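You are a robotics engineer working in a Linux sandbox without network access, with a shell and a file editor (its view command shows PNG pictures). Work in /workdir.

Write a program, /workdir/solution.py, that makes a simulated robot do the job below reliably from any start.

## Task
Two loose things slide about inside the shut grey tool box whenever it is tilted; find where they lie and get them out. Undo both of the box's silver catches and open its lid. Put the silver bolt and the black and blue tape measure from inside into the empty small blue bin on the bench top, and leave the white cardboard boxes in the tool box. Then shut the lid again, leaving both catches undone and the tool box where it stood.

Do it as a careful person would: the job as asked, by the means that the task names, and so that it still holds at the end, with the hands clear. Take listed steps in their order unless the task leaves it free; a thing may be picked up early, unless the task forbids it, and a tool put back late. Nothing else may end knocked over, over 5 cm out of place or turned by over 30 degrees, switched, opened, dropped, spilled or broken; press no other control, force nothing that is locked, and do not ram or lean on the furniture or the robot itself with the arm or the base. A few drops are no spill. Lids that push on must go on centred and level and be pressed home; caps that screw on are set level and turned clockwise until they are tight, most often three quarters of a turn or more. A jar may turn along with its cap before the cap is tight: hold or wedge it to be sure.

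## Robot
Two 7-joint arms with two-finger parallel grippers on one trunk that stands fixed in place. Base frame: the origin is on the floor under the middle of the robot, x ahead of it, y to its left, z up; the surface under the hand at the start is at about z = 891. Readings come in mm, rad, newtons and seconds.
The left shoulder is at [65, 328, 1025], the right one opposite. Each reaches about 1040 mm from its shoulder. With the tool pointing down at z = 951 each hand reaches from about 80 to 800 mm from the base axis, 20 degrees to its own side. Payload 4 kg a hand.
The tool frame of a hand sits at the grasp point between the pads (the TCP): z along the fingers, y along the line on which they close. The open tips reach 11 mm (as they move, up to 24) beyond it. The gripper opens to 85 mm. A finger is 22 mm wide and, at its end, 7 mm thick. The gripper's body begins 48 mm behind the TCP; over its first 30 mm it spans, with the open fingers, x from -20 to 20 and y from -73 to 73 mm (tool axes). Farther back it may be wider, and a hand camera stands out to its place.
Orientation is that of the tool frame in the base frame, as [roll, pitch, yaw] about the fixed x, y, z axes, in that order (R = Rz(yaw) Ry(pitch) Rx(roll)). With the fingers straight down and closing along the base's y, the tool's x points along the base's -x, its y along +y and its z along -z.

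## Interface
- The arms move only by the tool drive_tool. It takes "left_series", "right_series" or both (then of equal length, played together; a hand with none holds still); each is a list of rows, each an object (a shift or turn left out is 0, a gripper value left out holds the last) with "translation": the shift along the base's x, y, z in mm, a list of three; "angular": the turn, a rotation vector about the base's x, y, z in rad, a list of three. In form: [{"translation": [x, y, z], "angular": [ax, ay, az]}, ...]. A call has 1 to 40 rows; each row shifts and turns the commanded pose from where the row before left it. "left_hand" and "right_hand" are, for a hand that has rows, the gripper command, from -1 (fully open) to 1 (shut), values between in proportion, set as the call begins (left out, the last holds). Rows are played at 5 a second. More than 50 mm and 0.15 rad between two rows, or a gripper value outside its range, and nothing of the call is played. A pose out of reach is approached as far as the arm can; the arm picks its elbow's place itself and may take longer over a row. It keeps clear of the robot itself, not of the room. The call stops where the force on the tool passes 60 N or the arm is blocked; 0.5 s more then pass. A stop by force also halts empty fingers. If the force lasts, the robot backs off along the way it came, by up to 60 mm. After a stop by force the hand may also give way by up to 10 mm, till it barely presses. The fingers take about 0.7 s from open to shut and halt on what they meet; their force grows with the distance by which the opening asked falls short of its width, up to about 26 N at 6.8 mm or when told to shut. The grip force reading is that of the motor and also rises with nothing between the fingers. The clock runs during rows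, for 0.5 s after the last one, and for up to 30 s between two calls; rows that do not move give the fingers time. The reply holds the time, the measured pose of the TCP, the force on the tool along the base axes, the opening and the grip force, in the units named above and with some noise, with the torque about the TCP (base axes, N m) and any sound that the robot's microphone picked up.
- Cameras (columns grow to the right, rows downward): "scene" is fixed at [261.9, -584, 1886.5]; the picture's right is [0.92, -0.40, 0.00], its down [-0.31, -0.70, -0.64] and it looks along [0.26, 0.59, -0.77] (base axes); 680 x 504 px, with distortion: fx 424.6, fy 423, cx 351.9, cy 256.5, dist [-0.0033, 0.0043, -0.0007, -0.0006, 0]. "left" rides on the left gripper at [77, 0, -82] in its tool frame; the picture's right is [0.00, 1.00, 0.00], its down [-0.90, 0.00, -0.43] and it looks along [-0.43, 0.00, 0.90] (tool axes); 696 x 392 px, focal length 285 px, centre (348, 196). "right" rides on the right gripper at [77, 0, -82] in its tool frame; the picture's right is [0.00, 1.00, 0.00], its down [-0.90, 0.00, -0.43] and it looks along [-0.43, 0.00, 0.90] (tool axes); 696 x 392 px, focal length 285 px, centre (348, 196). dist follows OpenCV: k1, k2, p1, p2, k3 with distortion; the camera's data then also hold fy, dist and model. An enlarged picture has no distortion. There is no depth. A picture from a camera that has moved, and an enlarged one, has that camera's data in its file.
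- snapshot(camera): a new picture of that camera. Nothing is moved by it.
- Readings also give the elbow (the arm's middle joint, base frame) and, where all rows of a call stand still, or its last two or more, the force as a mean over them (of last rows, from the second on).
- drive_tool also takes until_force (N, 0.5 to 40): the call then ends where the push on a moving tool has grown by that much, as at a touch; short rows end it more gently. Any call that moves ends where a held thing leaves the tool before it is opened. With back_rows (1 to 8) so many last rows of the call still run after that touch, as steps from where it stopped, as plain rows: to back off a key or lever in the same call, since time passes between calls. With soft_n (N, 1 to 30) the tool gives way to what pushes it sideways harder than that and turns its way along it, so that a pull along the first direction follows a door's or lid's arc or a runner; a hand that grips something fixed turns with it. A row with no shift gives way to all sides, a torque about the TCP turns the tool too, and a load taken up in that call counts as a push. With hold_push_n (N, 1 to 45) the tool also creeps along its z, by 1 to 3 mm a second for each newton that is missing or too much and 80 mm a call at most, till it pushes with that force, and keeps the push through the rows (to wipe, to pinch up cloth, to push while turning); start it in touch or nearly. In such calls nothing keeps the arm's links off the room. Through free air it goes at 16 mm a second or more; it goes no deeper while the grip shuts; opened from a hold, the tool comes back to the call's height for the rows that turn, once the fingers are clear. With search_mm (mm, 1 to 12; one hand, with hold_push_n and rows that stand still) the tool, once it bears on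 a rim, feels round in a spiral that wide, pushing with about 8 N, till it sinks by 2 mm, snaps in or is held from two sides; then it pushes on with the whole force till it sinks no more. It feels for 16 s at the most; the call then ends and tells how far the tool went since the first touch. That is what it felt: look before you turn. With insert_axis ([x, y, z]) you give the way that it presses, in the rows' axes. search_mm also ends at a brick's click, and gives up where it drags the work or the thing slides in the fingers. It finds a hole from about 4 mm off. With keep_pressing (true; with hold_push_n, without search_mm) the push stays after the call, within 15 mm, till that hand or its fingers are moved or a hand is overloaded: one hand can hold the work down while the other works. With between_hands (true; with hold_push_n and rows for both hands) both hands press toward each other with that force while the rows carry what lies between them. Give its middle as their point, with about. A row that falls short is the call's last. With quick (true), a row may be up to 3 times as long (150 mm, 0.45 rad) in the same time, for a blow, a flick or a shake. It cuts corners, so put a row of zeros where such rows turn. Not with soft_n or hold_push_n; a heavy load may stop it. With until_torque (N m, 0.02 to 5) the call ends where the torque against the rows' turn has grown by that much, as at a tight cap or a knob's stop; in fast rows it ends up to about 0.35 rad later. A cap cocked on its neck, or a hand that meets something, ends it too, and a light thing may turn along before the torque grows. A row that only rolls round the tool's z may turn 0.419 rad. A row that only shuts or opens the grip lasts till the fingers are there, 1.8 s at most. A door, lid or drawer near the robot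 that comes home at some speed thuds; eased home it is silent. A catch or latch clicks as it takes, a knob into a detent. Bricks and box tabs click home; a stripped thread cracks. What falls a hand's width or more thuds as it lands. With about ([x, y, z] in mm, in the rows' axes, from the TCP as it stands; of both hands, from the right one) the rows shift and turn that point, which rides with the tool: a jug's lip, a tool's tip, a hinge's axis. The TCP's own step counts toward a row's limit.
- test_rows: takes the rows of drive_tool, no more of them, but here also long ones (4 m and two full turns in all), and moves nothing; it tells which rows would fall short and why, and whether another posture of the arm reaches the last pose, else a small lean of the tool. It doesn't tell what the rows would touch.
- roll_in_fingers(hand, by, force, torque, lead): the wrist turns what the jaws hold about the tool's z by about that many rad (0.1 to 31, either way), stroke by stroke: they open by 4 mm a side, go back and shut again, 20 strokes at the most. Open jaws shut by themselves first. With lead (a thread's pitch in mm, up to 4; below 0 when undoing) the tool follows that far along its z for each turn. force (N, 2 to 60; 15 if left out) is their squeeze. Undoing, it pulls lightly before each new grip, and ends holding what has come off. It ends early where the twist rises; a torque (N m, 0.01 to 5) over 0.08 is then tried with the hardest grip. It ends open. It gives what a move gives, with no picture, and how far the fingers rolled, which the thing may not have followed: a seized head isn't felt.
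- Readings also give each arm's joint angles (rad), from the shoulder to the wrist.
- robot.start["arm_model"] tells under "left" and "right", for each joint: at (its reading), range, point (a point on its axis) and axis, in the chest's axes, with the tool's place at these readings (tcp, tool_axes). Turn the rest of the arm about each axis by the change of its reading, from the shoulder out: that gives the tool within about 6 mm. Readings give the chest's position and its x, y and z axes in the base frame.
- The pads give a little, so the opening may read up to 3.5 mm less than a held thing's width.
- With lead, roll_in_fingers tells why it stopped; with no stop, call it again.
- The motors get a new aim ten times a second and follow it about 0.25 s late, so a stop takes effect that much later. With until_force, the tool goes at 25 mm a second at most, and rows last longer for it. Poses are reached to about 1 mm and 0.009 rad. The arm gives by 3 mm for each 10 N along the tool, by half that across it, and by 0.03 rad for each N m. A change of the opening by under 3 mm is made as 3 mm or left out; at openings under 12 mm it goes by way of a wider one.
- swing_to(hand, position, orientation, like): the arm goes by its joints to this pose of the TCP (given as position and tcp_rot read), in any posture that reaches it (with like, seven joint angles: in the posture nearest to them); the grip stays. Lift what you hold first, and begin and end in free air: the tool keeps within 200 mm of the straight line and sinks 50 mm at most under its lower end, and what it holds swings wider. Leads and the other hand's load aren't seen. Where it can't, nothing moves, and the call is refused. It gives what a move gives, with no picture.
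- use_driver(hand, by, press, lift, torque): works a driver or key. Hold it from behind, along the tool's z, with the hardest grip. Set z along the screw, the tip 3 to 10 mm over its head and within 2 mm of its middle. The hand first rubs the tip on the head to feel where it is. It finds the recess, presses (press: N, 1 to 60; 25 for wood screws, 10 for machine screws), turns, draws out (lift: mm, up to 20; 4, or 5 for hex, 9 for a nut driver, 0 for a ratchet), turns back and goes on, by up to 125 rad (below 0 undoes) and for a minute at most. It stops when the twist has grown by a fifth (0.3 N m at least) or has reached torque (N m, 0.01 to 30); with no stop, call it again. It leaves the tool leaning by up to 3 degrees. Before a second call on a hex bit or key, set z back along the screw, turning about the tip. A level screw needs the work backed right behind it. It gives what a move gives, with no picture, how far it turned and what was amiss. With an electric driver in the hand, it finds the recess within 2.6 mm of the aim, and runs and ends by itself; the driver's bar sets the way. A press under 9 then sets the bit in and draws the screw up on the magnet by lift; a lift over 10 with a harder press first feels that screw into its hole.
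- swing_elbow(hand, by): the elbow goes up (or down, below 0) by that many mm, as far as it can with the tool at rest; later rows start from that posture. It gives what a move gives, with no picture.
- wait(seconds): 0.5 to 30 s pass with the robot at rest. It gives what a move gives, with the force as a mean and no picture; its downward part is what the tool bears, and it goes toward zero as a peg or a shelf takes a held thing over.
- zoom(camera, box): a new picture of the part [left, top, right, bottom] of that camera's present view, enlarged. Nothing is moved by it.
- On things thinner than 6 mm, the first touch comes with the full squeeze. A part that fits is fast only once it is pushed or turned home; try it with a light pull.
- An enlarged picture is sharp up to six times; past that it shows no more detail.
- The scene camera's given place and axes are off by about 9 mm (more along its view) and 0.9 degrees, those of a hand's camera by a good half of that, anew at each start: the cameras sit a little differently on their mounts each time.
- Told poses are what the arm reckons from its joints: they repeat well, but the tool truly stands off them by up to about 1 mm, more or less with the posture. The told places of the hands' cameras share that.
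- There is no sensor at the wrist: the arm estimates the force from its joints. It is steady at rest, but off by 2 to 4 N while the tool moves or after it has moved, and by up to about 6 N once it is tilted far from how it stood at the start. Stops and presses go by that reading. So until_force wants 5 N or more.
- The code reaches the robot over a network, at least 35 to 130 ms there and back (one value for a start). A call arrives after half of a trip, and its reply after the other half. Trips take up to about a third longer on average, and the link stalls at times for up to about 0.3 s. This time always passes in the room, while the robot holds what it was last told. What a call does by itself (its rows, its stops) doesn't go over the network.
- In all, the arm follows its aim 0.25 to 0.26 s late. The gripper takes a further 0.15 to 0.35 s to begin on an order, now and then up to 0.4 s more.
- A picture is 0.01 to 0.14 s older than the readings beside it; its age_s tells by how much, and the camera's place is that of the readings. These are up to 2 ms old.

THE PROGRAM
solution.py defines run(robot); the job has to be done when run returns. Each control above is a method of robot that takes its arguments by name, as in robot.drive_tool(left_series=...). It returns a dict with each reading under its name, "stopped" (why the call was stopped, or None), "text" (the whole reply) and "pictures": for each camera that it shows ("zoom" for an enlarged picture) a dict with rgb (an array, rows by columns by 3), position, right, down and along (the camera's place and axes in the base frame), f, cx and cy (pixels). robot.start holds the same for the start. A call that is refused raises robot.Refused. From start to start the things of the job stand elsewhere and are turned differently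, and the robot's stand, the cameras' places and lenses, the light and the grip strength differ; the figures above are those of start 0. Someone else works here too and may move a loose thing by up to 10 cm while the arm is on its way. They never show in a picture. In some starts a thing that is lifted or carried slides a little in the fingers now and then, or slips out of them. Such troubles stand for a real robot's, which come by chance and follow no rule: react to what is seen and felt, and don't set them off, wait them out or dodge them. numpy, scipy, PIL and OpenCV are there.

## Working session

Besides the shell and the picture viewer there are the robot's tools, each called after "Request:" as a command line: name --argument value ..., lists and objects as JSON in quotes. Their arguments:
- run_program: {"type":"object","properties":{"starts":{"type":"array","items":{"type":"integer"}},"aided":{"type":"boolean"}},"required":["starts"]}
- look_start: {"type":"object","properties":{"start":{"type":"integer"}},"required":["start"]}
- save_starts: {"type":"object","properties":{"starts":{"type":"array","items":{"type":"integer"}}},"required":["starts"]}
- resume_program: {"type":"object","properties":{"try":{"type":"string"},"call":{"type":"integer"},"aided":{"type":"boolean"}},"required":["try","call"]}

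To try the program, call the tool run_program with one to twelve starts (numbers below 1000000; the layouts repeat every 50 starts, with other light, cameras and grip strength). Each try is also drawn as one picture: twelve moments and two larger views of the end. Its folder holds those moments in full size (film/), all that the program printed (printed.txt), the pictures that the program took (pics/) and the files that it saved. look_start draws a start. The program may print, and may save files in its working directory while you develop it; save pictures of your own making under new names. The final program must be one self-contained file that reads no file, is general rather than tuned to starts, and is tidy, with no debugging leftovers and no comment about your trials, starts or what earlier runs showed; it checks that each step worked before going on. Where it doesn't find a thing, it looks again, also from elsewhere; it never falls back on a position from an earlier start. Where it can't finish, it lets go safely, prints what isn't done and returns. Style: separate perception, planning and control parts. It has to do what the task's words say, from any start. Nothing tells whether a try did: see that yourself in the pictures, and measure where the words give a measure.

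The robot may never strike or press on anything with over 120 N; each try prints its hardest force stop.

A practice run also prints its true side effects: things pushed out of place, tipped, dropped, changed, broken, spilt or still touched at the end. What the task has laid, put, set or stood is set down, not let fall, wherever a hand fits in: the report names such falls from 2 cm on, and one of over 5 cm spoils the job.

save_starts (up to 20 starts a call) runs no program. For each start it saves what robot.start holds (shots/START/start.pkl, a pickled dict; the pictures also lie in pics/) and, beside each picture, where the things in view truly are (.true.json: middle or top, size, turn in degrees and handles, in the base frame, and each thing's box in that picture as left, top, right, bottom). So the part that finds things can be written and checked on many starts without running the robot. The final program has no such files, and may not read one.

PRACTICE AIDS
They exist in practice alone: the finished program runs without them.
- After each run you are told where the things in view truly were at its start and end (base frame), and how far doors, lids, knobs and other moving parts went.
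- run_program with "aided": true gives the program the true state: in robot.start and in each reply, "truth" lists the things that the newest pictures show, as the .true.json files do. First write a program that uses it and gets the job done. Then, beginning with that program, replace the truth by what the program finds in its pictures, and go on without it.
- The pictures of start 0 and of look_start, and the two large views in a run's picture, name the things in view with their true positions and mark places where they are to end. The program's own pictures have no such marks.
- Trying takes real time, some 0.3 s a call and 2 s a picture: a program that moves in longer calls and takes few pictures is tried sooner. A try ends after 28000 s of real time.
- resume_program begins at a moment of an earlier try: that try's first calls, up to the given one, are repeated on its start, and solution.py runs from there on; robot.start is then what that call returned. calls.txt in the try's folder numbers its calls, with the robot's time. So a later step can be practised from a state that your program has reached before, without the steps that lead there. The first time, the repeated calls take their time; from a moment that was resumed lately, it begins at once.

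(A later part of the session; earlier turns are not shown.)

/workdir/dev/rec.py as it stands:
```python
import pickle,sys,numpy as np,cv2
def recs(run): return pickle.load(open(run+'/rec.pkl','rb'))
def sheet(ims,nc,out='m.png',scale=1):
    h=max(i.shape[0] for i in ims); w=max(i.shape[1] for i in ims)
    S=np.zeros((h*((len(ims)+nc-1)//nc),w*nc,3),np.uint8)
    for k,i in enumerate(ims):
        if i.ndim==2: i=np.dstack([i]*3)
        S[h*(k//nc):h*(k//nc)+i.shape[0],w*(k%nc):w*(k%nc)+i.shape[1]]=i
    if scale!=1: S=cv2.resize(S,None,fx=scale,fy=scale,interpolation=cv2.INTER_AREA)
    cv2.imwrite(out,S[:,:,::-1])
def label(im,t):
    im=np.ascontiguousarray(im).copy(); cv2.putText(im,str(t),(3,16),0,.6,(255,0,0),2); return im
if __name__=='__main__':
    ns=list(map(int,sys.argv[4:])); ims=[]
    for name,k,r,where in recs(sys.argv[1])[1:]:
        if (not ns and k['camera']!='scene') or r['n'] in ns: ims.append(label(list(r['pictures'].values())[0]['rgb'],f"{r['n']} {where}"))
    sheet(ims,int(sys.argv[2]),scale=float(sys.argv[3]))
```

```bash
cd /workdir && cat src/b_perception.py
```

```text
# ======================================================================================
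# Perception: cameras and pictures
# ======================================================================================

class Camera:
    """What is particular to a hand's camera: the gains that take out its colour cast, and how
    far it sits off its told place, as a shift and a rotation vector (rad) about the pads."""

    PADS = (0.0, 35.0, 105.0)

    def __init__(self, picture, tool):
        self.tool = inverse(told_pose(picture)) @ tool
        colours = np.float32(picture["rgb"]).reshape(-1, 3) + 1
        tints = colours / colours.mean(axis=1, keepdims=True)
        greys = tints[(np.ptp(tints, axis=1) < 0.35) & (np.abs(colours[:, 1] - 140) < 90)]
        self.gains = 1 / np.median(greys, axis=0) if len(greys) else np.ones(3, np.float32)
        self.error = np.zeros(6)

    def correction(self):
        return about(self.PADS, spin(self.error[3:])) @ shift(*self.error[:3])


class View:
    """A picture with its camera. The hulls (in the tool frame) are what stands in its way."""

    BEHIND = -9000                           # the pixel given to a point behind the camera

    def __init__(self, picture, camera, hulls=()):
        self.rgb = cv2.GaussianBlur(np.float32(picture["rgb"]) * camera.gains, (0, 0), 0.7)
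        self.tones = tone_of(self.rgb)
        self.lens = np.array([[picture["f"], 0, picture["cx"] - 0.5],
                              [0, picture["f"], picture["cy"] - 0.5], [0, 0, 1]])
        self.camera, self.told = camera, told_pose(picture)
        self.tool = self.told @ camera.tool
        self.free = np.pad(np.ones(np.subtract(self.rgb.shape[:2], 6), np.float32), 3)
        for pixels in (self.project(apply(self.tool, hull)) for hull in hulls):
            if pixels.min() > self.BEHIND:
                cv2.fillConvexPoly(self.free, cv2.convexHull(pixels.astype(np.int32)), 0)

    def pose(self):
        return self.told @ self.camera.correction()

    def project(self, points):
        rays = apply(inverse(self.pose()), points) @ self.lens.T
        return np.where(rays[..., 2:] > 5, rays[..., :2] / np.maximum(rays[..., 2:], 5), self.BEHIND)


def told_pose(picture):
    pose = shift(*picture["position"])
    pose[:3, :3] = np.transpose([picture[axis] for axis in ("right", "down", "along")])
    return pose


def tone_of(rgb):
    return np.log(rgb / 25 + 1)


def sample(image, pixels):
    """The values of an image at an array of pixels; zero outside of it."""
    values = cv2.remap(image, np.float32(pixels.reshape(len(pixels), -1, 2)), None, cv2.INTER_LINEAR)
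    return values.reshape(pixels.shape[:-1] + image.shape[2:])


# ======================================================================================
# Perception: searching level planes for the things
# ======================================================================================

class Plane:
    """A level grid over a rectangle and a border, onto which pictures are laid flat."""

    def __init__(self, frame, depth, width, border, step):
        x, y = np.mgrid[-depth - border:depth + border:step, -width - border:width + border:step]
        self.frame, self.step = frame, step
        self.points = apply(frame, np.dstack([x, y, 0 * x]))
        self.allowed = within(x, y, depth, width)

    def layer(self, views, height, feature, blocks=()):
        """A feature of what lies that high over each cell: its mean in the views that show it."""
        points, total, count = self.points + height * Z, 0, 0
        for view in views:
            pixels = view.project(points)
            free = sample(view.free, pixels) * ~hidden(points, place_of(view.pose()), blocks, 3.0)
            seen = cv2.erode(free, np.ones((5, 5))) > 0.99
            total, count = total + feature(sample(view.rgb, pixels)) * seen, count + seen
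        return total / np.maximum(count, 1)

    def search(self, pattern, radius, headings, combine=sum):
        """The pose and the score of the best match. For the coordinates of a window that is
        turned to a heading, the pattern gives pairs of a layer and the weights to lay on it."""
        cells = int(radius / self.step)
        u, v = np.mgrid[-cells:cells + 1, -cells:cells + 1] * self.step
        best, best_score = None, -np.inf
        for heading in headings:
            window = (u + 1j * v) * np.exp(-1j * np.radians(heading))
            scores = combine([cv2.filter2D(np.float32(layer), -1, np.float32(weights),
                                           borderType=cv2.BORDER_CONSTANT)
                              for layer, weights in pattern(window.real, window.imag, heading)])
            _, score, _, (j, i) = cv2.minMaxLoc(np.where(self.allowed, scores, -9))
            if score > best_score:
                x, y, z = self.points[i, j]
                best, best_score = planar(x, y, heading_of(self.frame) + heading, z), score
        return best, best_score


def within(x, y, depth, width):
    return (np.abs(x) <= depth) & (np.abs(y) <= width)


def mean_of(mask):
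    return mask / mask.sum()


def ramp(values, low, high):
    return np.clip((values - low) / (high - low), 0, 1)


def jointly(scores):
    """A mean of scores that is low wherever any of them is."""
    return np.prod(np.maximum(scores, 0.01), axis=0) ** (1 / len(scores))


def grown(layer, cells):
    """The layer with its high parts grown by so many cells, or shrunk if that is below zero."""
    return (cv2.dilate if cells > 0 else cv2.erode)(layer, None, iterations=abs(cells))


def brightness(rgb):
    return rgb.max(axis=2)


def warmth(rgb):
    return (rgb[..., 0] - rgb[..., 2]) / (rgb[..., 2] + 25)


def blue(rgb):
    return ramp(warmth(rgb), -0.15, -0.3)


def darkness(rgb):
    """How much darker each cell is than those around it."""
    tone = tone_of(brightness(rgb))
    return ramp(cv2.morphologyEx(tone, cv2.MORPH_BLACKHAT, np.ones((17, 17))), 0.15, 0.5)


def fine_detail(rgb):
    """How much lighter or darker than its surroundings each cell is, for narrow things only."""
    tone = np.uint8(np.clip(100 * tone_of(rgb[..., 0]), 0, 255))
    return np.tanh((np.float32(tone) - cv2.medianBlur(tone, 21)) / 20)


def marks(rgb):
    return ramp(np.abs(fine_detail(rgb)), 0.15, 0.7)


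def gleams(rgb):
    """How much lighter each cell is than those around it."""
    return ramp(cv2.morphologyEx(tone_of(rgb[..., 0]), cv2.MORPH_TOPHAT, np.ones((9, 9))), 0.1, 0.7)


def ridges(rgb):
    """How much each cell stands out, lighter or darker, from those just before and after it."""
    tone, along = cv2.blur(tone_of(rgb[..., 0]), (1, 3)), np.ones((13, 1))
    return cv2.morphologyEx(tone, cv2.MORPH_CLOSE, along) - cv2.morphologyEx(tone, cv2.MORPH_OPEN, along)


def slopes_of(rgb):
    """The slope of each colour's tone, as complex numbers."""
    along_x, along_y = np.gradient(tone_of(rgb), axis=(0, 1))
    return along_x + 1j * along_y


def lines(rgb):
    """Edges as complex numbers: twice the angle of the normal, and a strength of up to one."""
    squares = slopes_of(rgb) ** 2
    return squares.mean(axis=2) / (np.abs(squares).mean(axis=2) + 0.04 ** 2)


def facing(layer, heading):
    """Of a layer of lines: plus where their normal has that heading, minus where it is across."""
    return (layer * np.exp(-2j * np.radians(heading))).real


def dark_spots(rgb):
    """A layer whose sum over a shape tells how much of its outline is sharp and darker inside."""
    slope = slopes_of(rgb)[..., 1:].mean(axis=2)
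    slope *= np.abs(slope) / (np.abs(slope) ** 2 + 0.04 ** 2)
    return np.gradient(slope.real, axis=0) + np.gradient(slope.imag, axis=1)


def rim_weights(x, y, depth, width):
    """Weights for lines that face along x, which give one on the rim of a rectangle."""
    sides = ramp(np.abs(np.abs(x) - depth), 7, 0) * (np.abs(y) < width - 10)
    ends = ramp(np.abs(np.abs(y) - width), 7, 0) * (np.abs(x) < depth - 10)
    return (mean_of(sides) - mean_of(ends)) / 2


def search_box(views, plane, lid_angle):
    """Where the views look most like the tool box: its outline and, if it is shut, its plain
    grey top with the black handle. Its front is the side toward the robot."""
    is_shut = lid_angle < ToolBox.AJAR
    edges, blues = (plane.layer(views, ToolBox.TOP if is_shut else ToolBox.RIM, feature)
                    for feature in (lines, blue))
    dark = plane.layer(views, np.mean(ToolBox.HANDLE[2]), darkness)

    def pattern(x, y, heading):
        top = within(x, y, ToolBox.DEPTH - 15, ToolBox.WIDTH - 15) & ~within(x, y, 45, 105)
        return [(facing(edges, heading), rim_weights(x, y, ToolBox.DEPTH, ToolBox.WIDTH)),
                (dark * is_shut, 0.5 * mean_of(within(x, y, 10, 70))),
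                (blues + np.abs(edges) * is_shut, -mean_of(top))]

    frame, _ = plane.search(pattern, 240, range(0, 180, 3))
    return ToolBox(frame @ turn(Z, 180 * (frame[:2, 0] @ frame[:2, 3] < 0)), lid_angle)


def search_bin(views, plane, kind):
    """Where the views look most like the open top of a blue bin of that kind."""
    edges, blues = (plane.layer(views, kind.HEIGHT, feature) for feature in (lines, blue))
    borders = plane.layer(views, kind.HEIGHT, lambda rgb: lines(60 * blue(rgb)[..., None]))
    depth, width, lip = kind.DEPTH, kind.WIDTH, kind.LIP

    def pattern(x, y, heading):
        top = within(x, y, depth, width)
        return [(facing(edges + borders, heading), 0.5 * rim_weights(x, y, depth, width)),
                (facing(edges, heading), 0.5 * rim_weights(x, y, depth - lip, width - lip)),
                (blues, mean_of(top) - 0.5 * mean_of(within(x, y, depth + 30, width + 30) & ~top))]

    return kind(plane.search(pattern, np.hypot(depth, width) + 45, range(-90, 90, 3))[0])


def search_for(kind, views, plane, lid_angle=0.0):
    return search_box(views, plane, lid_angle) if kind is ToolBox else search_bin(views, plane, kind)


def find_cartons(view, box):
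    """The cardboard boxes in the open tool box, by the coloured band along their white tops."""
    depth, width, height = CARTON_HALF
    plane = Plane(box.frame @ shift(z=box.FLOOR + height), box.DEPTH - 25, box.WIDTH - 25, 45, 2.0)
    bands = plane.layer([view], height, lambda rgb: blue(rgb[..., ::-1]))
    light = plane.layer([view], height, lambda rgb: tone_of(rgb[..., 0]))
    light = ramp(light - np.median(light), 0.0, 0.3)
    edges = plane.layer([view], height, lines)

    def pattern(x, y, heading):
        top = within(x, y, depth, width)
        band = top & (x > depth - 19)
        return [(bands, mean_of(band) - mean_of(top & ~band)),
                (light, mean_of(top) - mean_of(within(x, y, depth + 8, width + 8) & ~top)),
                (facing(edges, heading), 0.3 * rim_weights(x, y, depth, width))]

    cartons = []
    while True:
        pose, score = plane.search(pattern, 80, range(0, 360, 5))
        if score < 0.9:
            return cartons
        cartons.append(Block(pose, CARTON_HALF))
        plane.allowed &= cartons[-1].distance(plane.points) > depth - 8


def tape_hulls(half):
    """Points on the hull of the tape measure's case, and on those of the discs on its faces."""
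    angles = np.linspace(0, np.pi, 11)
    arch = np.c_[np.cos(angles), 0 * angles, np.sin(angles)]
    profile = np.r_[arch * (36, 0, 39.5) - 6 * Z, [(-36, 0, -33.5), (36, 0, -33.5)]]
    disc = 27 * np.r_[arch, -arch]
    hulls = np.r_[profile - 13.5 * Y, profile + 13.5 * Y], disc - 16 * Y, disc + 16 * Y
    return [apply(turn(X, 90 * (half[2] < half[1])), hull) for hull in hulls]


def find_tape(view, area, blocks, strictness=1.0):
    """The tape measure, upright or flat, or None. It has a sharp outline, a case that is darker
    and warmer in hue than the ground, and a blue disc on each face."""
    plane, level, eye = Plane(*area, 55, 2.0), 30.0, place_of(view.pose())
    light, warm, blues = (plane.layer([view], level, feature, blocks)
                          for feature in (brightness, warmth, blue))
    seen = light > 0
    if not seen.any():
        return None
    dark = ramp(light / np.percentile(light[seen], 70), 0.9, 0.6) * (1 - blues) * seen
    black = dark * (0.3 + 0.7 * ramp(warm - np.median(warm[seen]), 0.01, 0.06))
    spots, near_blue = plane.layer([view], level, dark_spots), grown(blues, 2)

    def pattern(x, _, heading):
        def silhouette(hull):
            cast = eye + (hull - eye) * (near[2] + level - eye[2]) / (hull - eye)[:, 2:]
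            cells = ((cast - near) @ plane.frame[:3, :3])[:, 1::-1] / plane.step + len(x) // 2
            return cv2.convexHull(np.int32(np.round(16 * cells)))

        stance = planar(*near[:2], heading_of(plane.frame) + heading, near[2] + half[2])
        hulls = [apply(stance, hull) for hull in tape_hulls(half)]
        contours = [silhouette(np.concatenate(hulls)),
                    silhouette(min(hulls[1:], key=lambda hull: np.linalg.norm(hull - eye)))]
        whole, disc = (cv2.fillConvexPoly(0 * x, contour, 1, shift=4) for contour in contours)
        case = whole - disc
        return [(spots, whole * 16 / cv2.arcLength(contours[0], True)),
                (black, mean_of(case + 3 * grown(case, -1)) - 0.7 * mean_of(grown(whole, 6) - whole)),
                (near_blue, mean_of(disc - grown(disc, -2)))]

    best, best_score = None, 0.4 * strictness
    for half, step in ((TAPE_UPRIGHT, 3), (TAPE_FLAT, 6)):
        near = np.r_[eye[:2], plane.frame[2, 3]]
        for _ in range(2):
            rough, _ = plane.search(pattern, 90, step * np.arange(0, 60, 4), jointly)
            near = place_of(rough)
        headings = heading_of(inverse(plane.frame) @ rough) + step * np.arange(-3, 4)
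        pose, score = plane.search(pattern, 90, headings, jointly)
        note("tape", round(score, 2), place_of(pose).round())
        if score > best_score:
            best, best_score = Block(shift(z=half[2]) @ pose, half), score
    return best


def by_its_head(view, pose, blocks):
    """The pose of the bolt, shifted and reversed as need be to put its head where the view shows it."""
    plane = Plane(pose, 50, 18, 0, 1.0)
    layer = plane.layer([view], 12, ridges, blocks)
    x, y = np.arange(-50, 50), np.abs(np.arange(-18, 18))
    scores = np.convolve(layer @ (mean_of(y <= 7) - mean_of(y >= 12)), np.ones(3), "same")
    head = x[np.argmax(np.where(np.abs(np.abs(x) + BOLT_HEAD) <= 12, scores, -np.inf))]
    return pose @ planar(head, 0, 180 * (head > 0)) @ shift(-BOLT_HEAD)


def find_lying_bolt(view, area, blocks, strictness=1.0):
    """The bolt on its side, or None. It is a gleam between darker flanks, which ends both ways."""
    plane, length = Plane(*area, 45, 1.25), BOLT_LYING[0]
    detail = plane.layer([view], 7, fine_detail, blocks)
    marked = plane.layer([view], 7, lambda rgb: marks(rgb) - 0.2, blocks)

    def pattern(x, y, _):
        gleam, body = within(x, y, length - 1, 2.5), within(x, y, length, 6.5)
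        beyond = within(x, y, length + 22, 6.5) & ~within(x, y, length + 3, 6.5)
        beside = within(x, y, length, 22) & ~within(x, y, length, 12)
        return [(detail, 0.5 * (mean_of(gleam) - mean_of(body & ~within(x, y, length, 3.5)))),
                (marked, mean_of(body) - 0.7 * mean_of(beyond) - 0.7 * mean_of(beside))]

    pose, score = plane.search(pattern, length + 24, range(0, 180, 3))
    note("bolt", round(score, 2), place_of(pose).round())
    if score < 0.76 * strictness:
        return None
    return Block(shift(z=BOLT_LYING[2]) @ by_its_head(view, pose, blocks), BOLT_LYING)


def find_upright_bolt(view, area, blocks, strictness=1.0):
    """The bolt on its head, or None. It is a lone mark at each height, with a gleam on top."""
    plane = Plane(*area, 45, 1.25)
    head, shank = (plane.layer([view], height, marks, blocks) for height in (5, 35))
    tip = plane.layer([view], 56, gleams, blocks)

    def pattern(x, y, _):
        def spot(radius, inner, outer, weight=1.0):
            r = np.hypot(x, y)
            return mean_of(r < radius) - weight * mean_of((r > inner) & (r < outer))

        return [(head, spot(9, 14, 28)), (shank, spot(5, 14, 28)), (tip, spot(2.5, 5.5, 12, 1.5))]

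    pose, score = plane.search(pattern, 30, [0], jointly)
    note("upright", round(score, 2), place_of(pose).round())
    return Block(shift(z=BOLT_UPRIGHT[2]) @ pose, BOLT_UPRIGHT) if score > 0.68 * strictness else None


def find_thing(view, world, name, area):
    """The loose thing of that name, or None. The area is a frame on the ground and half sizes.
    On the bare bench, little else looks like the bolt. The head of a half hidden bolt passes for
    an upright one, so that comes after many looks."""
    blocks, is_on_bench = world.screens(name), place_of(area[0])[2] < BENCH_TOP + 1
    if name == TAPE:
        return find_tape(view, area, blocks)
    bolt = find_lying_bolt(view, area, blocks, strictness=0.78 if is_on_bench else 1.0)
    return bolt if bolt or world.vain_looks[name] < 7 else find_upright_bolt(view, area, blocks)


def is_still_there(view, world, name):
    """Whether the view shows a good part of the thing so near its last place that the same grasp
    will do."""
    before = world.things[name]
    find_bolt = find_upright_bolt if before.half is BOLT_UPRIGHT else find_lying_bolt
    area = before.pose @ shift(z=-before.half[2]), 20, 40
    found = (find_bolt if name == BOLT else find_tape)(view, area, world.screens(name), strictness=0.7)
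    return found and abs(place_of(inverse(before.pose) @ found.pose)[1]) < 7


# ======================================================================================
# Perception: laying the edges of a model on those in the pictures
# ======================================================================================

NARROW, WIDE = (6, 3), (16, 8, 4)            # pixels searched beside an edge, round by round


def strokes(a, b, spare=0.0, length=16.0):
    """A straight edge as short strokes (pairs of points), sparing some length at both ends."""
    a, b = np.array([a, b], float)
    a, b = a + spare * unit(b - a), b - spare * unit(b - a)
    points = np.linspace(a, b, int(np.linalg.norm(b - a) / length) + 2)
    return np.stack([points[:-1], points[1:]], axis=1)


def outline(depth, width, z, spare, sides=4):
    """The strokes around a level rectangle. The side toward x is the last one."""
    corners = [(s * depth, t * width, z) for s, t in ((1, -1), (-1, -1), (-1, 1), (1, 1), (1, -1))]
    return np.concatenate([strokes(a, b, spare) for a, b in zip(corners[:sides], corners[1:])])


class EdgeMatch:
    """For each stroke of a model, the edge that a view shows within some pixels of it."""

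    def __init__(self, view, edges, reach):
        ends = view.project(edges)
        self.normals = unit((ends[:, 1] - ends[:, 0]) @ [[0, 1], [-1, 0]] + 1e-9)
        across = np.arange(-reach - 2, reach + 2.1, 0.5)
        along = np.linspace(ends[:, 0], ends[:, 1], 9, axis=1)
        pixels = along[:, None] + across[:, None, None] * self.normals[:, None, None]
        profiles = sample(view.tones, pixels).mean(axis=2)
        slopes = np.sqrt(((profiles[:, 4:] - profiles[:, :-4]) ** 2).mean(axis=2))
        before, here, after = slopes[:, :-2], slopes[:, 1:-1], slopes[:, 2:]
        bend = np.minimum(before - 2 * here + after, -1e-9)
        offsets = across[3:-3] + np.clip(0.25 * (before - after) / bend, -0.25, 0.25)
        weights = here ** 2 / (here ** 2 + 0.03 ** 2) * (here >= np.maximum(before, after))
        merit = weights * here ** 0.25 * np.exp(-0.5 * (offsets / reach) ** 2)
        best = np.arange(len(ends)), merit.argmax(axis=1)
        self.seen = sample(view.free, pixels).min(axis=(1, 2)) > 0.99
        self.offsets, self.weights = offsets[best], weights[best] * self.seen
        self.pixels = ends.mean(axis=1) + self.offsets[:, None] * self.normals

    def misfit(self, view, edges):
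        gaps = (view.project(edges).mean(axis=1) - self.pixels) * self.normals
        return gaps.sum(axis=1) * self.weights


def fit_edges(sketch, spread, reaches):
    """The values, each about as near to zero as its spread says, for which the sketched edges
    (pairs of a view and strokes) lie on those in the pictures. The reaches narrow the search."""
    values = np.zeros(len(spread))
    for reach in reaches:
        matches = [EdgeMatch(view, edges, reach) for view, edges in sketch(values)]

        def misfit(trial):
            gaps = np.concatenate([m.misfit(*pair) for m, pair in zip(matches, sketch(trial))])
            return np.r_[gaps / (1 + (6 * gaps / reach) ** 2) ** 0.4, 2 * trial / spread]

        values = optimize.least_squares(misfit, values, x_scale=spread, max_nfev=15).x
    return values


def support(sketched, least):
    """The share of the strokes in sight, of at least so many, that the pictures bear out."""
    matches = [EdgeMatch(view, edges, 3) for view, edges in sketched]
    found = sum(m.weights[np.abs(m.offsets) < 2.5].sum() for m in matches)
    return found / max(least, sum(m.seen.sum() for m in matches))


def pad_edges(gap, beyond=0.0):
    """The edges of the pads that stand out against what is behind them, or lines beyond these."""
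    side, tip = -PAD_HALF_WIDTH - 0.7 - beyond, tip_length(gap) + 0.4
    return np.concatenate([edge for y in np.multiply((-1, 1), gap / 2 + 0.7 - beyond) for edge in (
        strokes((side, y, tip - 30), (side, y, tip - 6), length=6),
        strokes((-7, y, tip + beyond), (7, y, tip + beyond), length=4))])


def calibrate(camera, pictures, gap):
    """Finds where a camera sits from where its pictures show the dark pads; tells if it could."""
    views = [View(picture, camera) for picture in pictures]
    lightest = np.max([view.tones.mean(axis=2) for view in views], axis=0)
    offsets = np.stack(np.mgrid[-16:16:0.8, -16:16:0.8, -32:32:1.4], axis=-1)

    def lightness(beyond):
        points = apply(camera.tool, pad_edges(gap, beyond).mean(axis=1))
        rays = (points - offsets[..., None, :]) @ views[0].lens.T
        return sample(lightest, np.concatenate(rays[..., :2] / rays[..., 2:])).mean(axis=-1)

    rough = offsets.reshape(-1, 3)[np.argmax(lightness(0.7) + lightness(2.0) - 2 * lightness(-0.7))]

    def sketch(offset):
        camera.error = np.r_[rough + offset, 0, 0, 0]
        return [(view, apply(view.tool, pad_edges(gap))) for view in views]

    sketched = sketch(fit_edges(sketch, (12, 12, 12), NARROW))
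    note("mount", rough, camera.error[:3].round(1), [round(support([pair], 1), 2) for pair in sketched])
    return max(support([pair], len(pair[1])) for pair in sketched) > 0.6


def edges_of(part, lid_turn=0.0):
    """The straight edges by which the tool box or a bin is told in a picture. Those along the
    open hinge are left out: they lie too close together to be told apart."""
    if not isinstance(part, ToolBox):
        return apply(part.frame, np.concatenate([
            outline(part.DEPTH - inset, part.WIDTH - inset, part.HEIGHT - 0.7, 1.5 * part.LIP)
            for inset in (0.3, part.LIP)]))
    depth, width, lid_frame = part.DEPTH - 1, part.WIDTH, part.lid_frame(part.lid_angle + lid_turn)
    if part.lid_angle < part.AJAR:
        return apply(lid_frame, outline(depth, width, part.TOP, 4))
    lid = [strokes((-depth, y, part.RIM), (-depth, y, part.TOP), 3, 8) for y in (-width, width)]
    if part.lid_angle < 60:
        return apply(lid_frame, np.concatenate(lid + [outline(depth, width, part.TOP, 4)]))
    lid += [outline(depth, width - 2, part.RIM, 15, sides=3),
            strokes((-depth, -width, part.TOP), (-depth, width, part.TOP), 4)]
    mouth = outline(depth - part.WALL, width - 1 - part.WALL, part.RIM, 15, sides=3)
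    return np.concatenate([apply(lid_frame, np.concatenate(lid)), apply(part.frame, mouth)])


def fit(part, views, reaches, lid_play=0.01, tuned=None):
    """The tool box or bin, moved till its edges lie on those in the views, and their support.
    The lid may turn by about its play; a camera that is given is corrected along the way."""
    seat = tuned and tuned.error.copy()
    spread = (15, 15, 4, lid_play) + (3 * (1.5,) + 3 * (0.012,) if tuned else ())

    def moved(values):
        return replace(part, frame=part.frame @ planar(*values[:3]))

    def sketch(values):
        if tuned:
            tuned.error = seat + values[4:]
        edges = edges_of(moved(values), values[3])
        return [(view, edges) for view in views]

    best = fit_edges(sketch, spread, reaches)
    fitted = moved(best)
    if isinstance(part, ToolBox):
        fitted.lid_angle = max(0.0, part.lid_angle + best[3])
    return fitted, support(sketch(best), 15)


def survey_for(kind, views):
    """The tool box or a bin, wherever it is within reach, if the views show it well; or None."""
    plane = Plane(shift(650, 0, BENCH_TOP), 650, 850, 150, 5.0)
    part, _ = fit(search_for(kind, views, plane), views, WIDE)
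    edges = edges_of(part)
    share = max(support([(view, edges)], 0.8 * len(edges)) for view in views)
    note("survey", kind.__name__, round(share, 2), place_of(part.frame).round(), round(heading_of(part.frame)))
    return part if share > 0.66 else None


def track(part, view, lid_play=0.01, roaming=False, least=0.55):
    """The tool box or the small bin as the view shows it at its last place, or, if it is roaming,
    anywhere near there. None if less than the least share of its edges is borne out."""
    def guesses():
        yield part, NARROW
        yield part, WIDE
        if roaming:
            plane = Plane(part.frame, 160, 160, 250, 5.0)
            yield search_for(type(part), [view], plane, getattr(part, "lid_angle", 0.0)), WIDE

    best = None
    for guess, reaches in guesses():
        fitted, share = fit(guess, [view], reaches, lid_play)
        note("track", type(part).__name__, round(share, 2), place_of(fitted.frame)[:2].round(1), round(heading_of(fitted.frame), 1), round(getattr(fitted, "lid_angle", 0), 1))
        if share > least:
            best, least = fitted, share + 0.08
        if share > 0.8:
            break
    return best


def track_lid(box, view):
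    """The tool box with its lid at whichever angle the view shows it; or None. A lid that has
    tipped over backward rests at its stop."""
    def merit(guess):
        match = EdgeMatch(view, edges_of(guess), 6)
        return (match.weights * (1 - np.abs(match.offsets) / 10) - 0.3)[match.seen].sum()

    best = max((replace(box, lid_angle=angle) for angle in np.arange(0, box.LID_STOP + 2, 0.75)), key=merit)
    if best.lid_angle > box.LID_OPEN:
        return track(replace(box, lid_angle=box.LID_STOP), view)
    return track(best, view, lid_play=3.0)


def catch_angle(box, side, view):
    """How far the view shows a catch to stand out from the box; zero if it does not."""
    (face, _), (left, right), (_, end) = box.CATCH_PLATE
    edges = np.concatenate([strokes((face, left, end), (face, right, end), 2, 4)] +
                           [strokes((face, y, end - 25), (face, y, end), 1, 6) for y in (left, right)])
    angles = np.arange(36, 82, 2)
    shares = [support([(view, apply(box.catch_frame(side, angle), edges))], len(edges))
              for angle in angles]
    note("catch", np.round(shares, 1))
    return angles[shares >= np.maximum(0.76, max(shares) - 0.2)].max(initial=0)
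```

```bash
cd /workdir && cat dev/recs.py && python3 dev/recs.py 2 1.0 032:661:104,122,176,180,195,199
```

```text
# recs.py ncols scale run:start:n,n ...
import sys; sys.path.insert(0,'dev')
from rec import *
ims=[]
for key in sys.argv[3:]:
    r,s,ns=key.split(':'); ns=list(map(int,ns.split(',')))
    ims+=[label(list(q['pictures'].values())[0]['rgb'],f"{s}:{q['n']}") for name,k,q,where in recs(f'runs/{r}_start{s}')[1:] if q['n'] in ns]
sheet(ims,int(sys.argv[1]),scale=float(sys.argv[2]))
```

View /workdir/m.png

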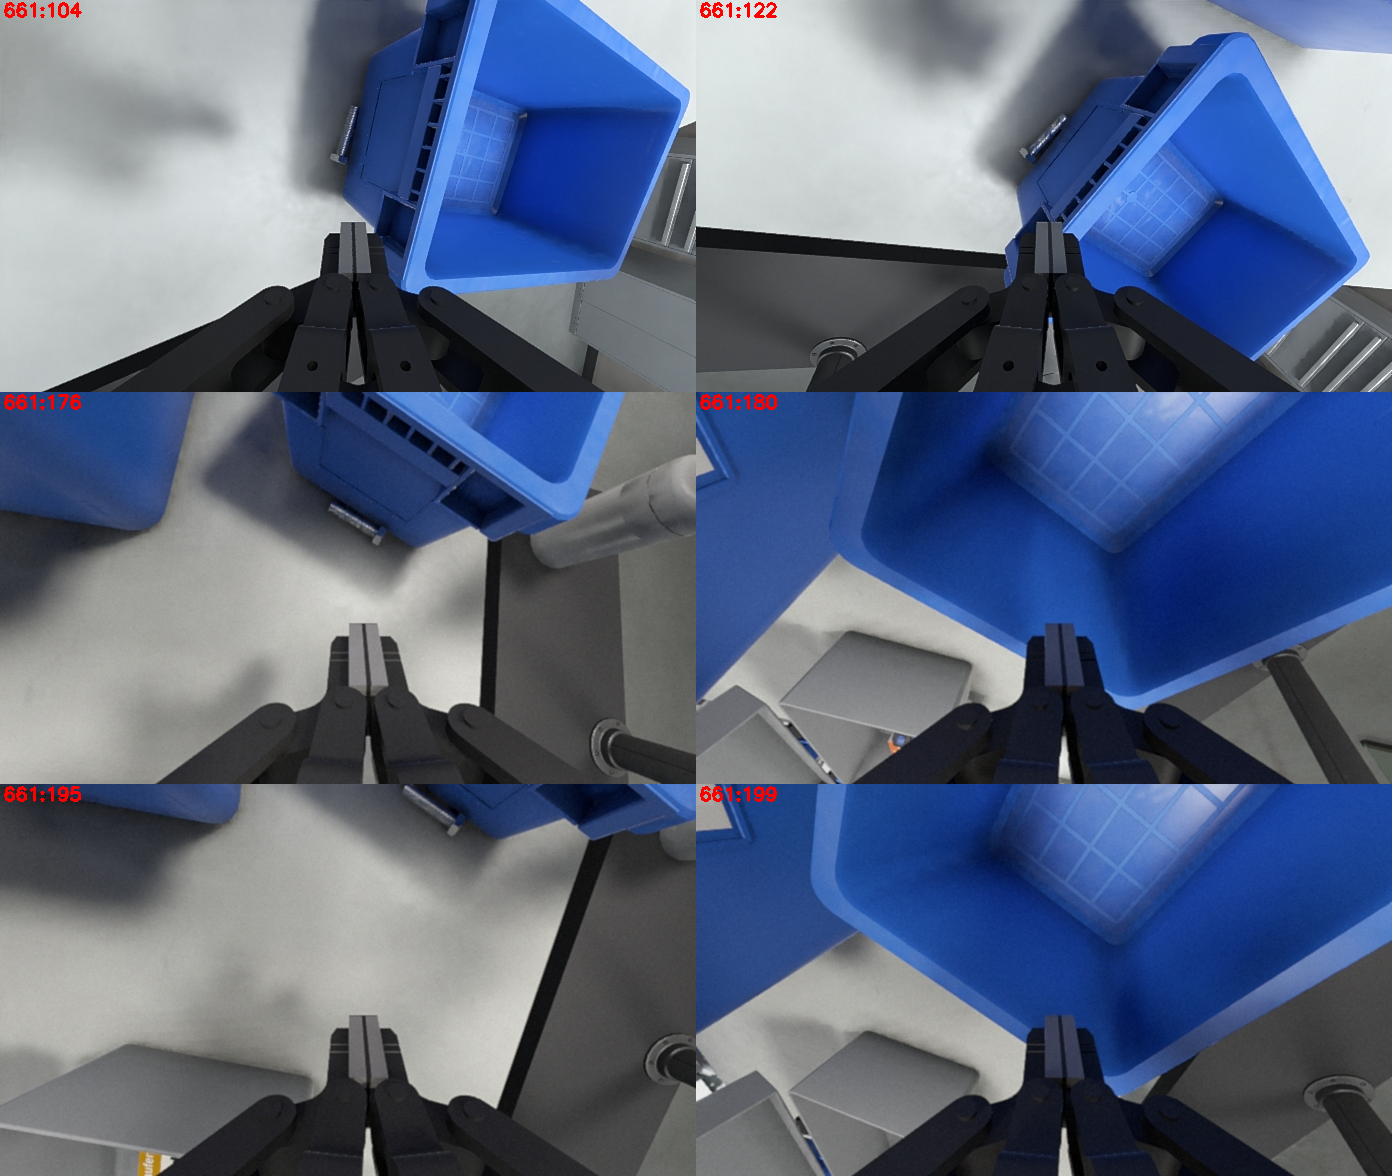

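```bash
cd /workdir && cat src/a_geometry.py
```

```text
"""Empty the bolt and the tape measure from the tool box into the small blue bin.

The file has four parts: geometry (frames and the shapes of the things), perception (pictures
to poses), planning (poses to paths) and control (paths to calls of the robot, and the job).
Lengths are in mm and angles in degrees, unless a name says otherwise. Poses are 4 x 4 matrices.
"""
import itertools
from collections import Counter
from contextlib import suppress
from dataclasses import dataclass, field, replace
from functools import partial
from typing import Callable

import cv2
import numpy as np
from scipy import optimize
from scipy.spatial.transform import Rotation


# ======================================================================================
# Geometry
# ======================================================================================

X, Y, Z = np.eye(3)


def shift(x=0.0, y=0.0, z=0.0):
    pose = np.eye(4)
    pose[:3, 3] = x, y, z
    return pose


def spin(rotation_vector):
    pose = np.eye(4)
    pose[:3, :3] = cv2.Rodrigues(np.asarray(rotation_vector, float))[0]
    return pose


def turn(axis, angle):
    return spin(axis * np.radians(angle))


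def planar(x, y, heading, z=0.0):
    return shift(x, y, z) @ turn(Z, heading)


def about(point, rotation):
    """The given rotation, made about a point."""
    return shift(*point) @ rotation @ shift(*-np.asarray(point))


def inverse(pose):
    return np.linalg.inv(pose)


def apply(pose, points):
    return np.asarray(points, float) @ pose[:3, :3].T + pose[:3, 3]


def place_of(pose):
    return pose[:3, 3]


def heading_of(pose):
    return np.degrees(np.arctan2(pose[1, 0], pose[0, 0]))


def unit(vector):
    return vector / np.linalg.norm(vector, axis=-1, keepdims=True)


def step_between(a, b):
    """The shift and the rotation vector (rad), in base axes, that lead from pose a to pose b."""
    return place_of(b) - place_of(a), Rotation.from_matrix(b[:3, :3] @ a[:3, :3].T).as_rotvec()


def apart(a, b):
    """The distance and the angle between two poses."""
    move, rotation = step_between(a, b)
    return np.linalg.norm(move), np.degrees(np.linalg.norm(rotation))


def is_near(a, b, distance, angle):
    return np.all(np.less(apart(a, b), (distance, angle)))


def subdivide(poses, step, angle):
    """The poses after the first one, with enough poses in between to keep the steps small."""
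    path = []
    for a, b in zip(poses, poses[1:]):
        move, rotation = step_between(a, b)
        count = int(np.ceil(max(1.0, *np.divide(apart(a, b), (step, angle))) - 1e-6))
        for part in np.arange(1, count + 1) / count:
            path.append(shift(*move * part) @ about(place_of(a), spin(rotation * part)) @ a)
    return path


@dataclass
class Block:
    """A cuboid: the pose of its middle and its half sizes."""
    pose: np.ndarray
    half: np.ndarray

    @classmethod
    def spanning(cls, frame, xs, ys, zs):
        spans = np.array([xs, ys, zs], float)
        return cls(frame @ shift(*spans.mean(axis=1)), np.ptp(spans, axis=1) / 2)

    def corners(self):
        return apply(self.pose, self.half * list(itertools.product((-1, 1), repeat=3)))

    def spheres(self):
        """The lower half of the block as spheres: their centres and their radii."""
        grid = np.array(list(itertools.product((-1, -0.5, 0, 0.5, 1), (-1, 0, 1), (-1, 0))))
        return apply(self.pose, grid * (self.half - 6)), np.full(len(grid), 6.0)

    def distance(self, points):
        """Signed distance of the points from the surface."""
        excess = np.abs((points - place_of(self.pose)) @ self.pose[:3, :3]) - self.half
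        outside = np.linalg.norm(np.maximum(excess, 0), axis=-1)
        return outside + np.minimum(excess.max(axis=-1), 0)

    def hides(self, eye, points, margin):
        """Whether the block, grown by the margin, lies between the eye and each of the points."""
        enters, leaves = 0.0, 1.0
        for axis, half in zip(self.pose[:3, :3].T, self.half + margin):
            start, slope = (eye - place_of(self.pose)) @ axis, points @ axis - eye @ axis + 1e-9
            middle, reach = -start / slope, half / np.abs(slope)
            enters, leaves = np.maximum(enters, middle - reach), np.minimum(leaves, middle + reach)
        return enters < leaves


def hidden(points, eye, blocks, margin):
    """Which of the points lie behind a block. What lies against its foot is still seen whole."""
    nearer = points + 22 * unit(eye - points)
    return np.any([block.hides(eye, nearer, margin) for block in blocks], axis=0)


BENCH_TOP = 891.0


@dataclass
class ToolBox:
    """The tool box. Its frame is under its middle, on the bench: x to the hinge, y to the left."""
    frame: np.ndarray
    lid_angle: float = 0.0

    DEPTH, WIDTH = 105.0, 200.0          # half sizes
    FLOOR, RIM, TOP = 4.0, 124.0, 174.0
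    WALL = 3.0
    HINGE = (107.0, 0.0, 124.0)
    HANDLE = ((-9.0, 9.0), (-71.0, 71.0), (194.0, 208.0))
    TAB_WIDTH, TAB_GRIP = 70.0, (-119.0, 0.0, 132.0)
    AJAR, LID_OPEN, LID_STOP = 8.0, 99.0, 105.0
    CATCH_SIDES = {"left": 110.0, "right": -110.0}
    CATCH_WIDTH, CATCH_PIVOT, CATCH_GRIP = 36.0, (-106.0, 0.0, 94.0), (-118.5, 0.0, 140.0)
    CATCH_PLATE = ((-120.0, -117.0), (-18.0, 18.0), (89.0, 147.0))
    CATCH_OPEN = 78.0
    APRON = 195.0                        # how far the work place reaches in front of the box

    def lid_frame(self, angle):
        """The frame of the box, as the lid has carried it along."""
        return self.frame @ about(self.HINGE, turn(Y, angle))

    def catch_frame(self, side, angle):
        swing = about(self.CATCH_PIVOT, turn(Y, -angle))
        return self.frame @ shift(y=self.CATCH_SIDES[side]) @ swing

    def walls(self):
        depth, width, height = self.DEPTH, self.WIDTH, (0, self.RIM)
        return [Block.spanning(self.frame, *spans, height) for s in (-1, 1) for spans in (
            ((s * depth, s * (depth - self.WALL)), (-width, width)),
            ((-depth, depth), (s * width, s * (width - self.WALL))))]

    def lid(self):
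        frame = self.lid_frame(self.lid_angle)
        outline = (-self.DEPTH, self.DEPTH), (-self.WIDTH, self.WIDTH)
        return [Block.spanning(frame, *outline, (self.RIM, self.TOP)),
                Block.spanning(frame, *self.HANDLE)]

    def blocks(self):
        """The room that the box takes, with all the room in which its catches swing."""
        catches = [Block.spanning(self.catch_frame(side, 0), (-160, -105), (-18, 18), (80, 145))
                   for side in self.CATCH_SIDES]
        return self.walls() + self.lid() + catches

    def floor(self):
        return self.frame @ shift(z=self.FLOOR), self.DEPTH - 10, self.WIDTH - 10

    def off_limits(self):
        """A slab that covers all that is in front of the work place."""
        return Block.spanning(self.frame, (-1000, -self.DEPTH - self.APRON), (-1500, 1500), (0, 30))

    def holds(self, point):
        x, y, _ = np.abs(apply(inverse(self.frame), point))
        return x < self.DEPTH and y < self.WIDTH


@dataclass
class Bin:
    """The small blue bin. Its frame is under its middle, on the bench, with y along it."""
    frame: np.ndarray

    DEPTH, WIDTH = 100.0, 150.0          # half sizes of the rim
    HEIGHT, FLOOR = 150.0, 4.0
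    LIP, COLLAR, TAPER = 13.0, 40.0, 4.8

    def blocks(self):
        """The four sloping walls, and the collar that stands out from each of them."""
        blocks = []
        for heading in (0, 90, 180, 270):
            out, along = (self.WIDTH, self.DEPTH) if heading % 180 else (self.DEPTH, self.WIDTH)
            frame = self.frame @ turn(Z, heading) @ shift(out, 0, self.HEIGHT) @ turn(Y, self.TAPER)
            wall = along - 1.5 * self.LIP
            blocks += [Block.spanning(frame, (-self.LIP, 0), (-along, along), (-self.COLLAR, 0)),
                       Block.spanning(frame, (-self.LIP, 4 - self.LIP), (-wall, wall), (-self.HEIGHT, 0))]
        return blocks

    def holds(self, point):
        x, y, z = np.abs(apply(inverse(self.frame), point))
        inset = self.LIP + max(0.0, self.HEIGHT - z) * np.tan(np.radians(self.TAPER))
        return x < self.DEPTH - inset and y < self.WIDTH - inset


class Crate(Bin):
    """The large blue bin, which is only in the way."""

    DEPTH, WIDTH, HEIGHT = 200.0, 300.0, 320.0
    LIP, COLLAR = 20.0, 60.0


BOLT, TAPE = "bolt", "tape measure"
BOLT_LYING = np.array([29.0, 9.5, 8.5])
BOLT_UPRIGHT = np.array([8.5, 8.5, 29.0])
BOLT_SHANK, BOLT_HEAD = 10.0, -25.0          # the shank's width, and where the head is along it
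TAPE_UPRIGHT = np.array([36.0, 16.0, 33.5])
TAPE_FLAT = np.array([36.0, 33.5, 16.0])
CARTON_HALF = np.array([36.0, 56.0, 26.0])


@dataclass
class World:
    """What is known of the work place. Loose things are blocks, kept under their names.
    Misses are the poses in which a hand has tried in vain to get hold of them, and the looks
    that did not show them are counted."""
    box: ToolBox = None
    bin: Bin = None
    crate: Crate = None
    catches: dict = field(default_factory=dict)
    cartons: list = field(default_factory=list)
    things: dict = field(default_factory=dict)
    misses: list = field(default_factory=list)
    vain_looks: Counter = field(default_factory=Counter)

    def fixtures(self):
        return [block for part in (self.box, self.bin, self.crate) if part for block in part.blocks()]

    def obstacles(self, but=None):
        return self.fixtures() + self.cartons + [b for name, b in self.things.items() if name != but]

    def screens(self, name):
        """The blocks behind which the thing of that name is not looked for."""
        return self.obstacles(but=name) + [self.box.off_limits()]

    def ground(self, point):
        """The height of the surface under the point."""
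        for vessel in (self.box, self.bin):
            if vessel and vessel.holds(point):
                return BENCH_TOP + vessel.FLOOR
        return BENCH_TOP

    def is_untried(self, pose):
        return not any(is_near(pose, miss, 15, 25) for miss in self.misses)

    def area_around(self, point, half):
        return shift(point[0], point[1], self.ground(point)), half, half

    def move_vessel(self, which, found):
        """Takes the box or the bin as it was found; what lay in it has gone along."""
        before = getattr(self, which)
        for block in self.cartons + list(self.things.values()):
            if before.holds(place_of(block.pose)) and apart(before.frame, found.frame)[0] > 8:
                block.pose = found.frame @ inverse(before.frame) @ block.pose
        setattr(self, which, found)


FULL_GAP = 85.0
PAD_HALF_WIDTH = 11.0
CAMERA_PLACE = np.array([77.0, 0.0, -82.0])


def tip_length(gap):
    """How far the finger tips reach beyond the TCP: they swing forward as they shut."""
    return np.sqrt(57.15 ** 2 - (gap / 2 - 5.5) ** 2) - 32.6


def pointing(heading, pitch, lean=0.0):
    """A tool that points down, its camera toward the heading; pitch lifts the fingers that way."""
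    return turn(Z, heading) @ turn(X, lean) @ turn(Y, -pitch) @ turn(X, 180)


def hand_spheres(gap):
    """The hand as spheres in the tool frame: their centres and their radii."""
    g, tip = gap / 2, tip_length(gap)
    knuckle = np.interp(gap, (10, 45, 85), (57, 61, 63)), np.interp(gap, (10, 45, 85), (-66, -73, -88))
    rods = [((0, -22, -70), (0, 22, -70), 20),               # palm
            ((0, 0, -110), (0, 0, -270), 42),                # wrist
            ((0, -15, -310), (0, 15, -310), 50),
            ((80, 0, -98), (72, 0, -104), 21),               # camera
            ((58, -33, -155), (58, 33, -155), 18),
            ((-45, 0, -100), (-45, 0, -106), 21)]            # plug
    for s, t in itertools.product((-1, 1), repeat=2):
        rods += [((7.5 * t, s * (g + 3.5), tip - 3.5), (7.5 * t, s * (g + 3.5), tip - 38), 3.5),
                 ((2.5 * t, s * (g + 3.5), tip - 3.5), (2.5 * t, s * (g + 3.5), tip - 8), 3.5),
                 ((4 * t, s * (g + 8), tip - 13), (4 * t, s * (g + 8), tip - 40), 6.5),
                 ((10 * t, s * (g + 9), tip - 47), (7 * t, s * (g + 24), tip - 50), 9),
                 ((7 * t, s * (g + 24), tip - 50), (7 * t, s * knuckle[0], knuckle[1]), 8),
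                 ((12 * t, s * (g + 8), tip - 47), (12 * t, 13 * s, -78), 8)]
    centres, radii = [], []
    for a, b, radius in rods:
        count = int(np.linalg.norm(np.subtract(a, b)) / (1.4 * radius)) + 2
        centres.append(np.linspace(a, b, count))
        radii += [radius] * count
    return np.concatenate(centres), np.array(radii, float)


def hand_hulls(gap):
    """The hand as convex bodies, each a set of points in the tool frame, with some room to spare."""
    ball = unit(np.array([way for way in itertools.product((-1, 0, 1), repeat=3) if any(way)]))
    return [centre + (radius + 3) * ball for centre, radius in zip(*hand_spheres(gap))]
```

```bash
cd /workdir && cat dev/t_land.py; cat dev/t_strip.py; cat dev/ed.py; cat dev/build.sh; cat dev/mk_res.py
```

```text
__name__='x'
exec(open('dev/t_plan.py').read())
__name__='__main__'
def landing(seed):
    rng=np.random.default_rng(seed); n=int(rng.integers(50)); w,R=layout(n); half=BOLT_LYING
    a=apply(w.box.frame,(-177,-50,0)); b=place_of(w.bin.frame)
    while True:
        p=a+(b-a)*rng.uniform()
        if min(k.distance(p+9*Z) for k in w.bin.blocks())>30 and not w.bin.holds(p): break
    d=apply(turn(Z,rng.uniform(0,360)),X); L=rng.gamma(3,32); h=rng.uniform(0,180)
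    def blk(p,h): return Block(planar(*p[:2],heading_of(w.box.frame)+h,891+half[2]),half)
    def free(p,h): return min(k.distance(apply(blk(p,h).pose,np.outer((-22,-10,0,10,22),X))).min() for k in w.fixtures())>8.5
    for _ in range(int(L/3)):
        for dd,dh in itertools.product((0,40,-40,70,-70),(0,6,-6)):
            q=p+3*np.cos(np.radians(dd))*apply(turn(Z,dd),d)
            if free(q,h+dh): p,h=q,h+dh; break
    w.things[BOLT]=blk(p,h); return n,w,R,apply(inverse(w.box.frame),p),apply(inverse(w.box.frame),b),h
def trial(seed):
    n,w,R,q,b,h=landing(seed)
    if q[0]<-292: return seed,n,'floor'
    out,ok,_=chain(w,R,BOLT)
    return seed,n,'ok' if ok and 'drag' not in str(out) else 'drag' if ok else 'FAIL','%d,%d,%d'%(*q[:2],h%180),'bin%d,%d'%tuple((q-b)[:2]),out[0]
if len(sys.argv)>1:
    from multiprocessing import Pool
    cv2.setNumThreads(1)
    with Pool(2) as p: res=p.map(trial,range(int(sys.argv[1])) if len(sys.argv)==2 else map(int,sys.argv[1:]),1)
    print(Counter(r[2] for r in res))
    for r in sorted(res,key=lambda r:r[2]):
        if r[2] in('drag','FAIL'): print(*r)
__name__='x'
exec(open('dev/t_plan.py').read())
__name__='__main__'
def trial(seed):
    rng=np.random.default_rng(seed); n=int(rng.integers(50)); w,R=layout(n); name=BOLT; half=BOLT_LYING
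    while True:
        x,y,h=(rng.normal(-67,14),rng.uniform(-165,-60),rng.normal(90,25)) if seed%2 else (rng.uniform(-150,-112),rng.uniform(-200,-20),rng.uniform(0,180))
        p=apply(w.box.frame,(x,y,0))
        blk=Block(planar(*p[:2],heading_of(w.box.frame)+h,w.ground(p)+half[2]),half)
        pts=apply(blk.pose,np.array(list(itertools.product((-1,-.5,0,.5,1),(-.6,0,.6),(-1,0,1))))*half)
        if min(b.distance(pts).min() for b in w.obstacles(but=name))>0 and len({bool(w.box.holds(q)) for q in pts})==1: break
    w.things[name]=blk; t=time.time(); out,ok,_=chain(w,R,name)
    return seed%2,round(y),round(x),round(h),'ok' if ok and 'drag' not in str(out) else 'drag' if ok else 'FAIL'
from multiprocessing import Pool
cv2.setNumThreads(1)
with Pool(2) as p: res=p.map(trial,range(int(sys.argv[1])),4)
for z in (1,0): print(*['%d,%d,%d:%s'%r[1:] for r in sorted(res) if r[0]==z])
def sub(p,old,new):
    s=open(p).read(); assert s.count(old)==1,(p,old,s.count(old)); open(p,'w').write(s.replace(old,new))
a='src/a_geometry.py'; b='src/b_perception.py'; c='src/c_planning.py'; d='src/d_control.py'
#!/bin/bash
# build.sh [final]
cd /workdir
if [ "$1" = final ]; then cat src/a_geometry.py src/b_perception.py src/c_planning.py src/d_control.py | grep -v '^ *note(' > solution.py
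else cat src/a_geometry.py src/b_perception.py src/c_planning.py src/d_control.py $1 dev/shim.py > solution.py; fi
python3 -m py_compile solution.py && wc -l solution.py; rm -rf __pycache__
# mk_res.py RUN firststep name x y -> dev/x_res.py (resume in mid job, lid open)
exec(open('dev/pl.py').read())
V,cams=views_of(sys.argv[1])
sv={h:[v for v in V if 'survey' in v.where and v.cam==h][1:] for h in cams}
box,bn,cr=(survey_for(k,sv['left'][:-1]+sv['right']) for k in (ToolBox,Bin,Crate))
box,_=fit(box,sv['left'],NARROW,tuned=cams['left']); fit(bn,sv['right'],NARROW,tuned=cams['right'])
open('dev/x_res.py','w').write(f'''

# ---------------- development only: resumes in mid job ----------------
from numpy import array, float32
_init=Job.__init__; _steps=Job.steps
def _resumed(self, robot):
    robot.start=dict(robot.start); robot.start["pictures"]={{h:robot.snapshot(camera=h)["pictures"][h] for h in ("left","right")}}
    _init(self, robot); w=self.world
    for arm,(e,g) in zip(self.arms,{[(c.error.tolist(),c.gains.tolist()) for c in cams.values()]}): arm.camera.error=array(e); arm.camera.gains=float32(g)
    w.box=self.box_at_first=ToolBox(array({box.frame.tolist()}),105.0); w.bin=Bin(array({bn.frame.tolist()})); w.crate=Crate(array({cr.frame.tolist()}))
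    w.cartons=[Block(w.box.frame@planar(4,-136,0,30),CARTON_HALF),Block(w.box.frame@planar(0,136,0,30),CARTON_HALF)]
    w.things[BOLT]=Block(planar({sys.argv[3]},{sys.argv[4]},0,900),BOLT_LYING)
Job.__init__=_resumed; Job.steps=lambda self:_steps(self)[{sys.argv[2]}:]
''')
```

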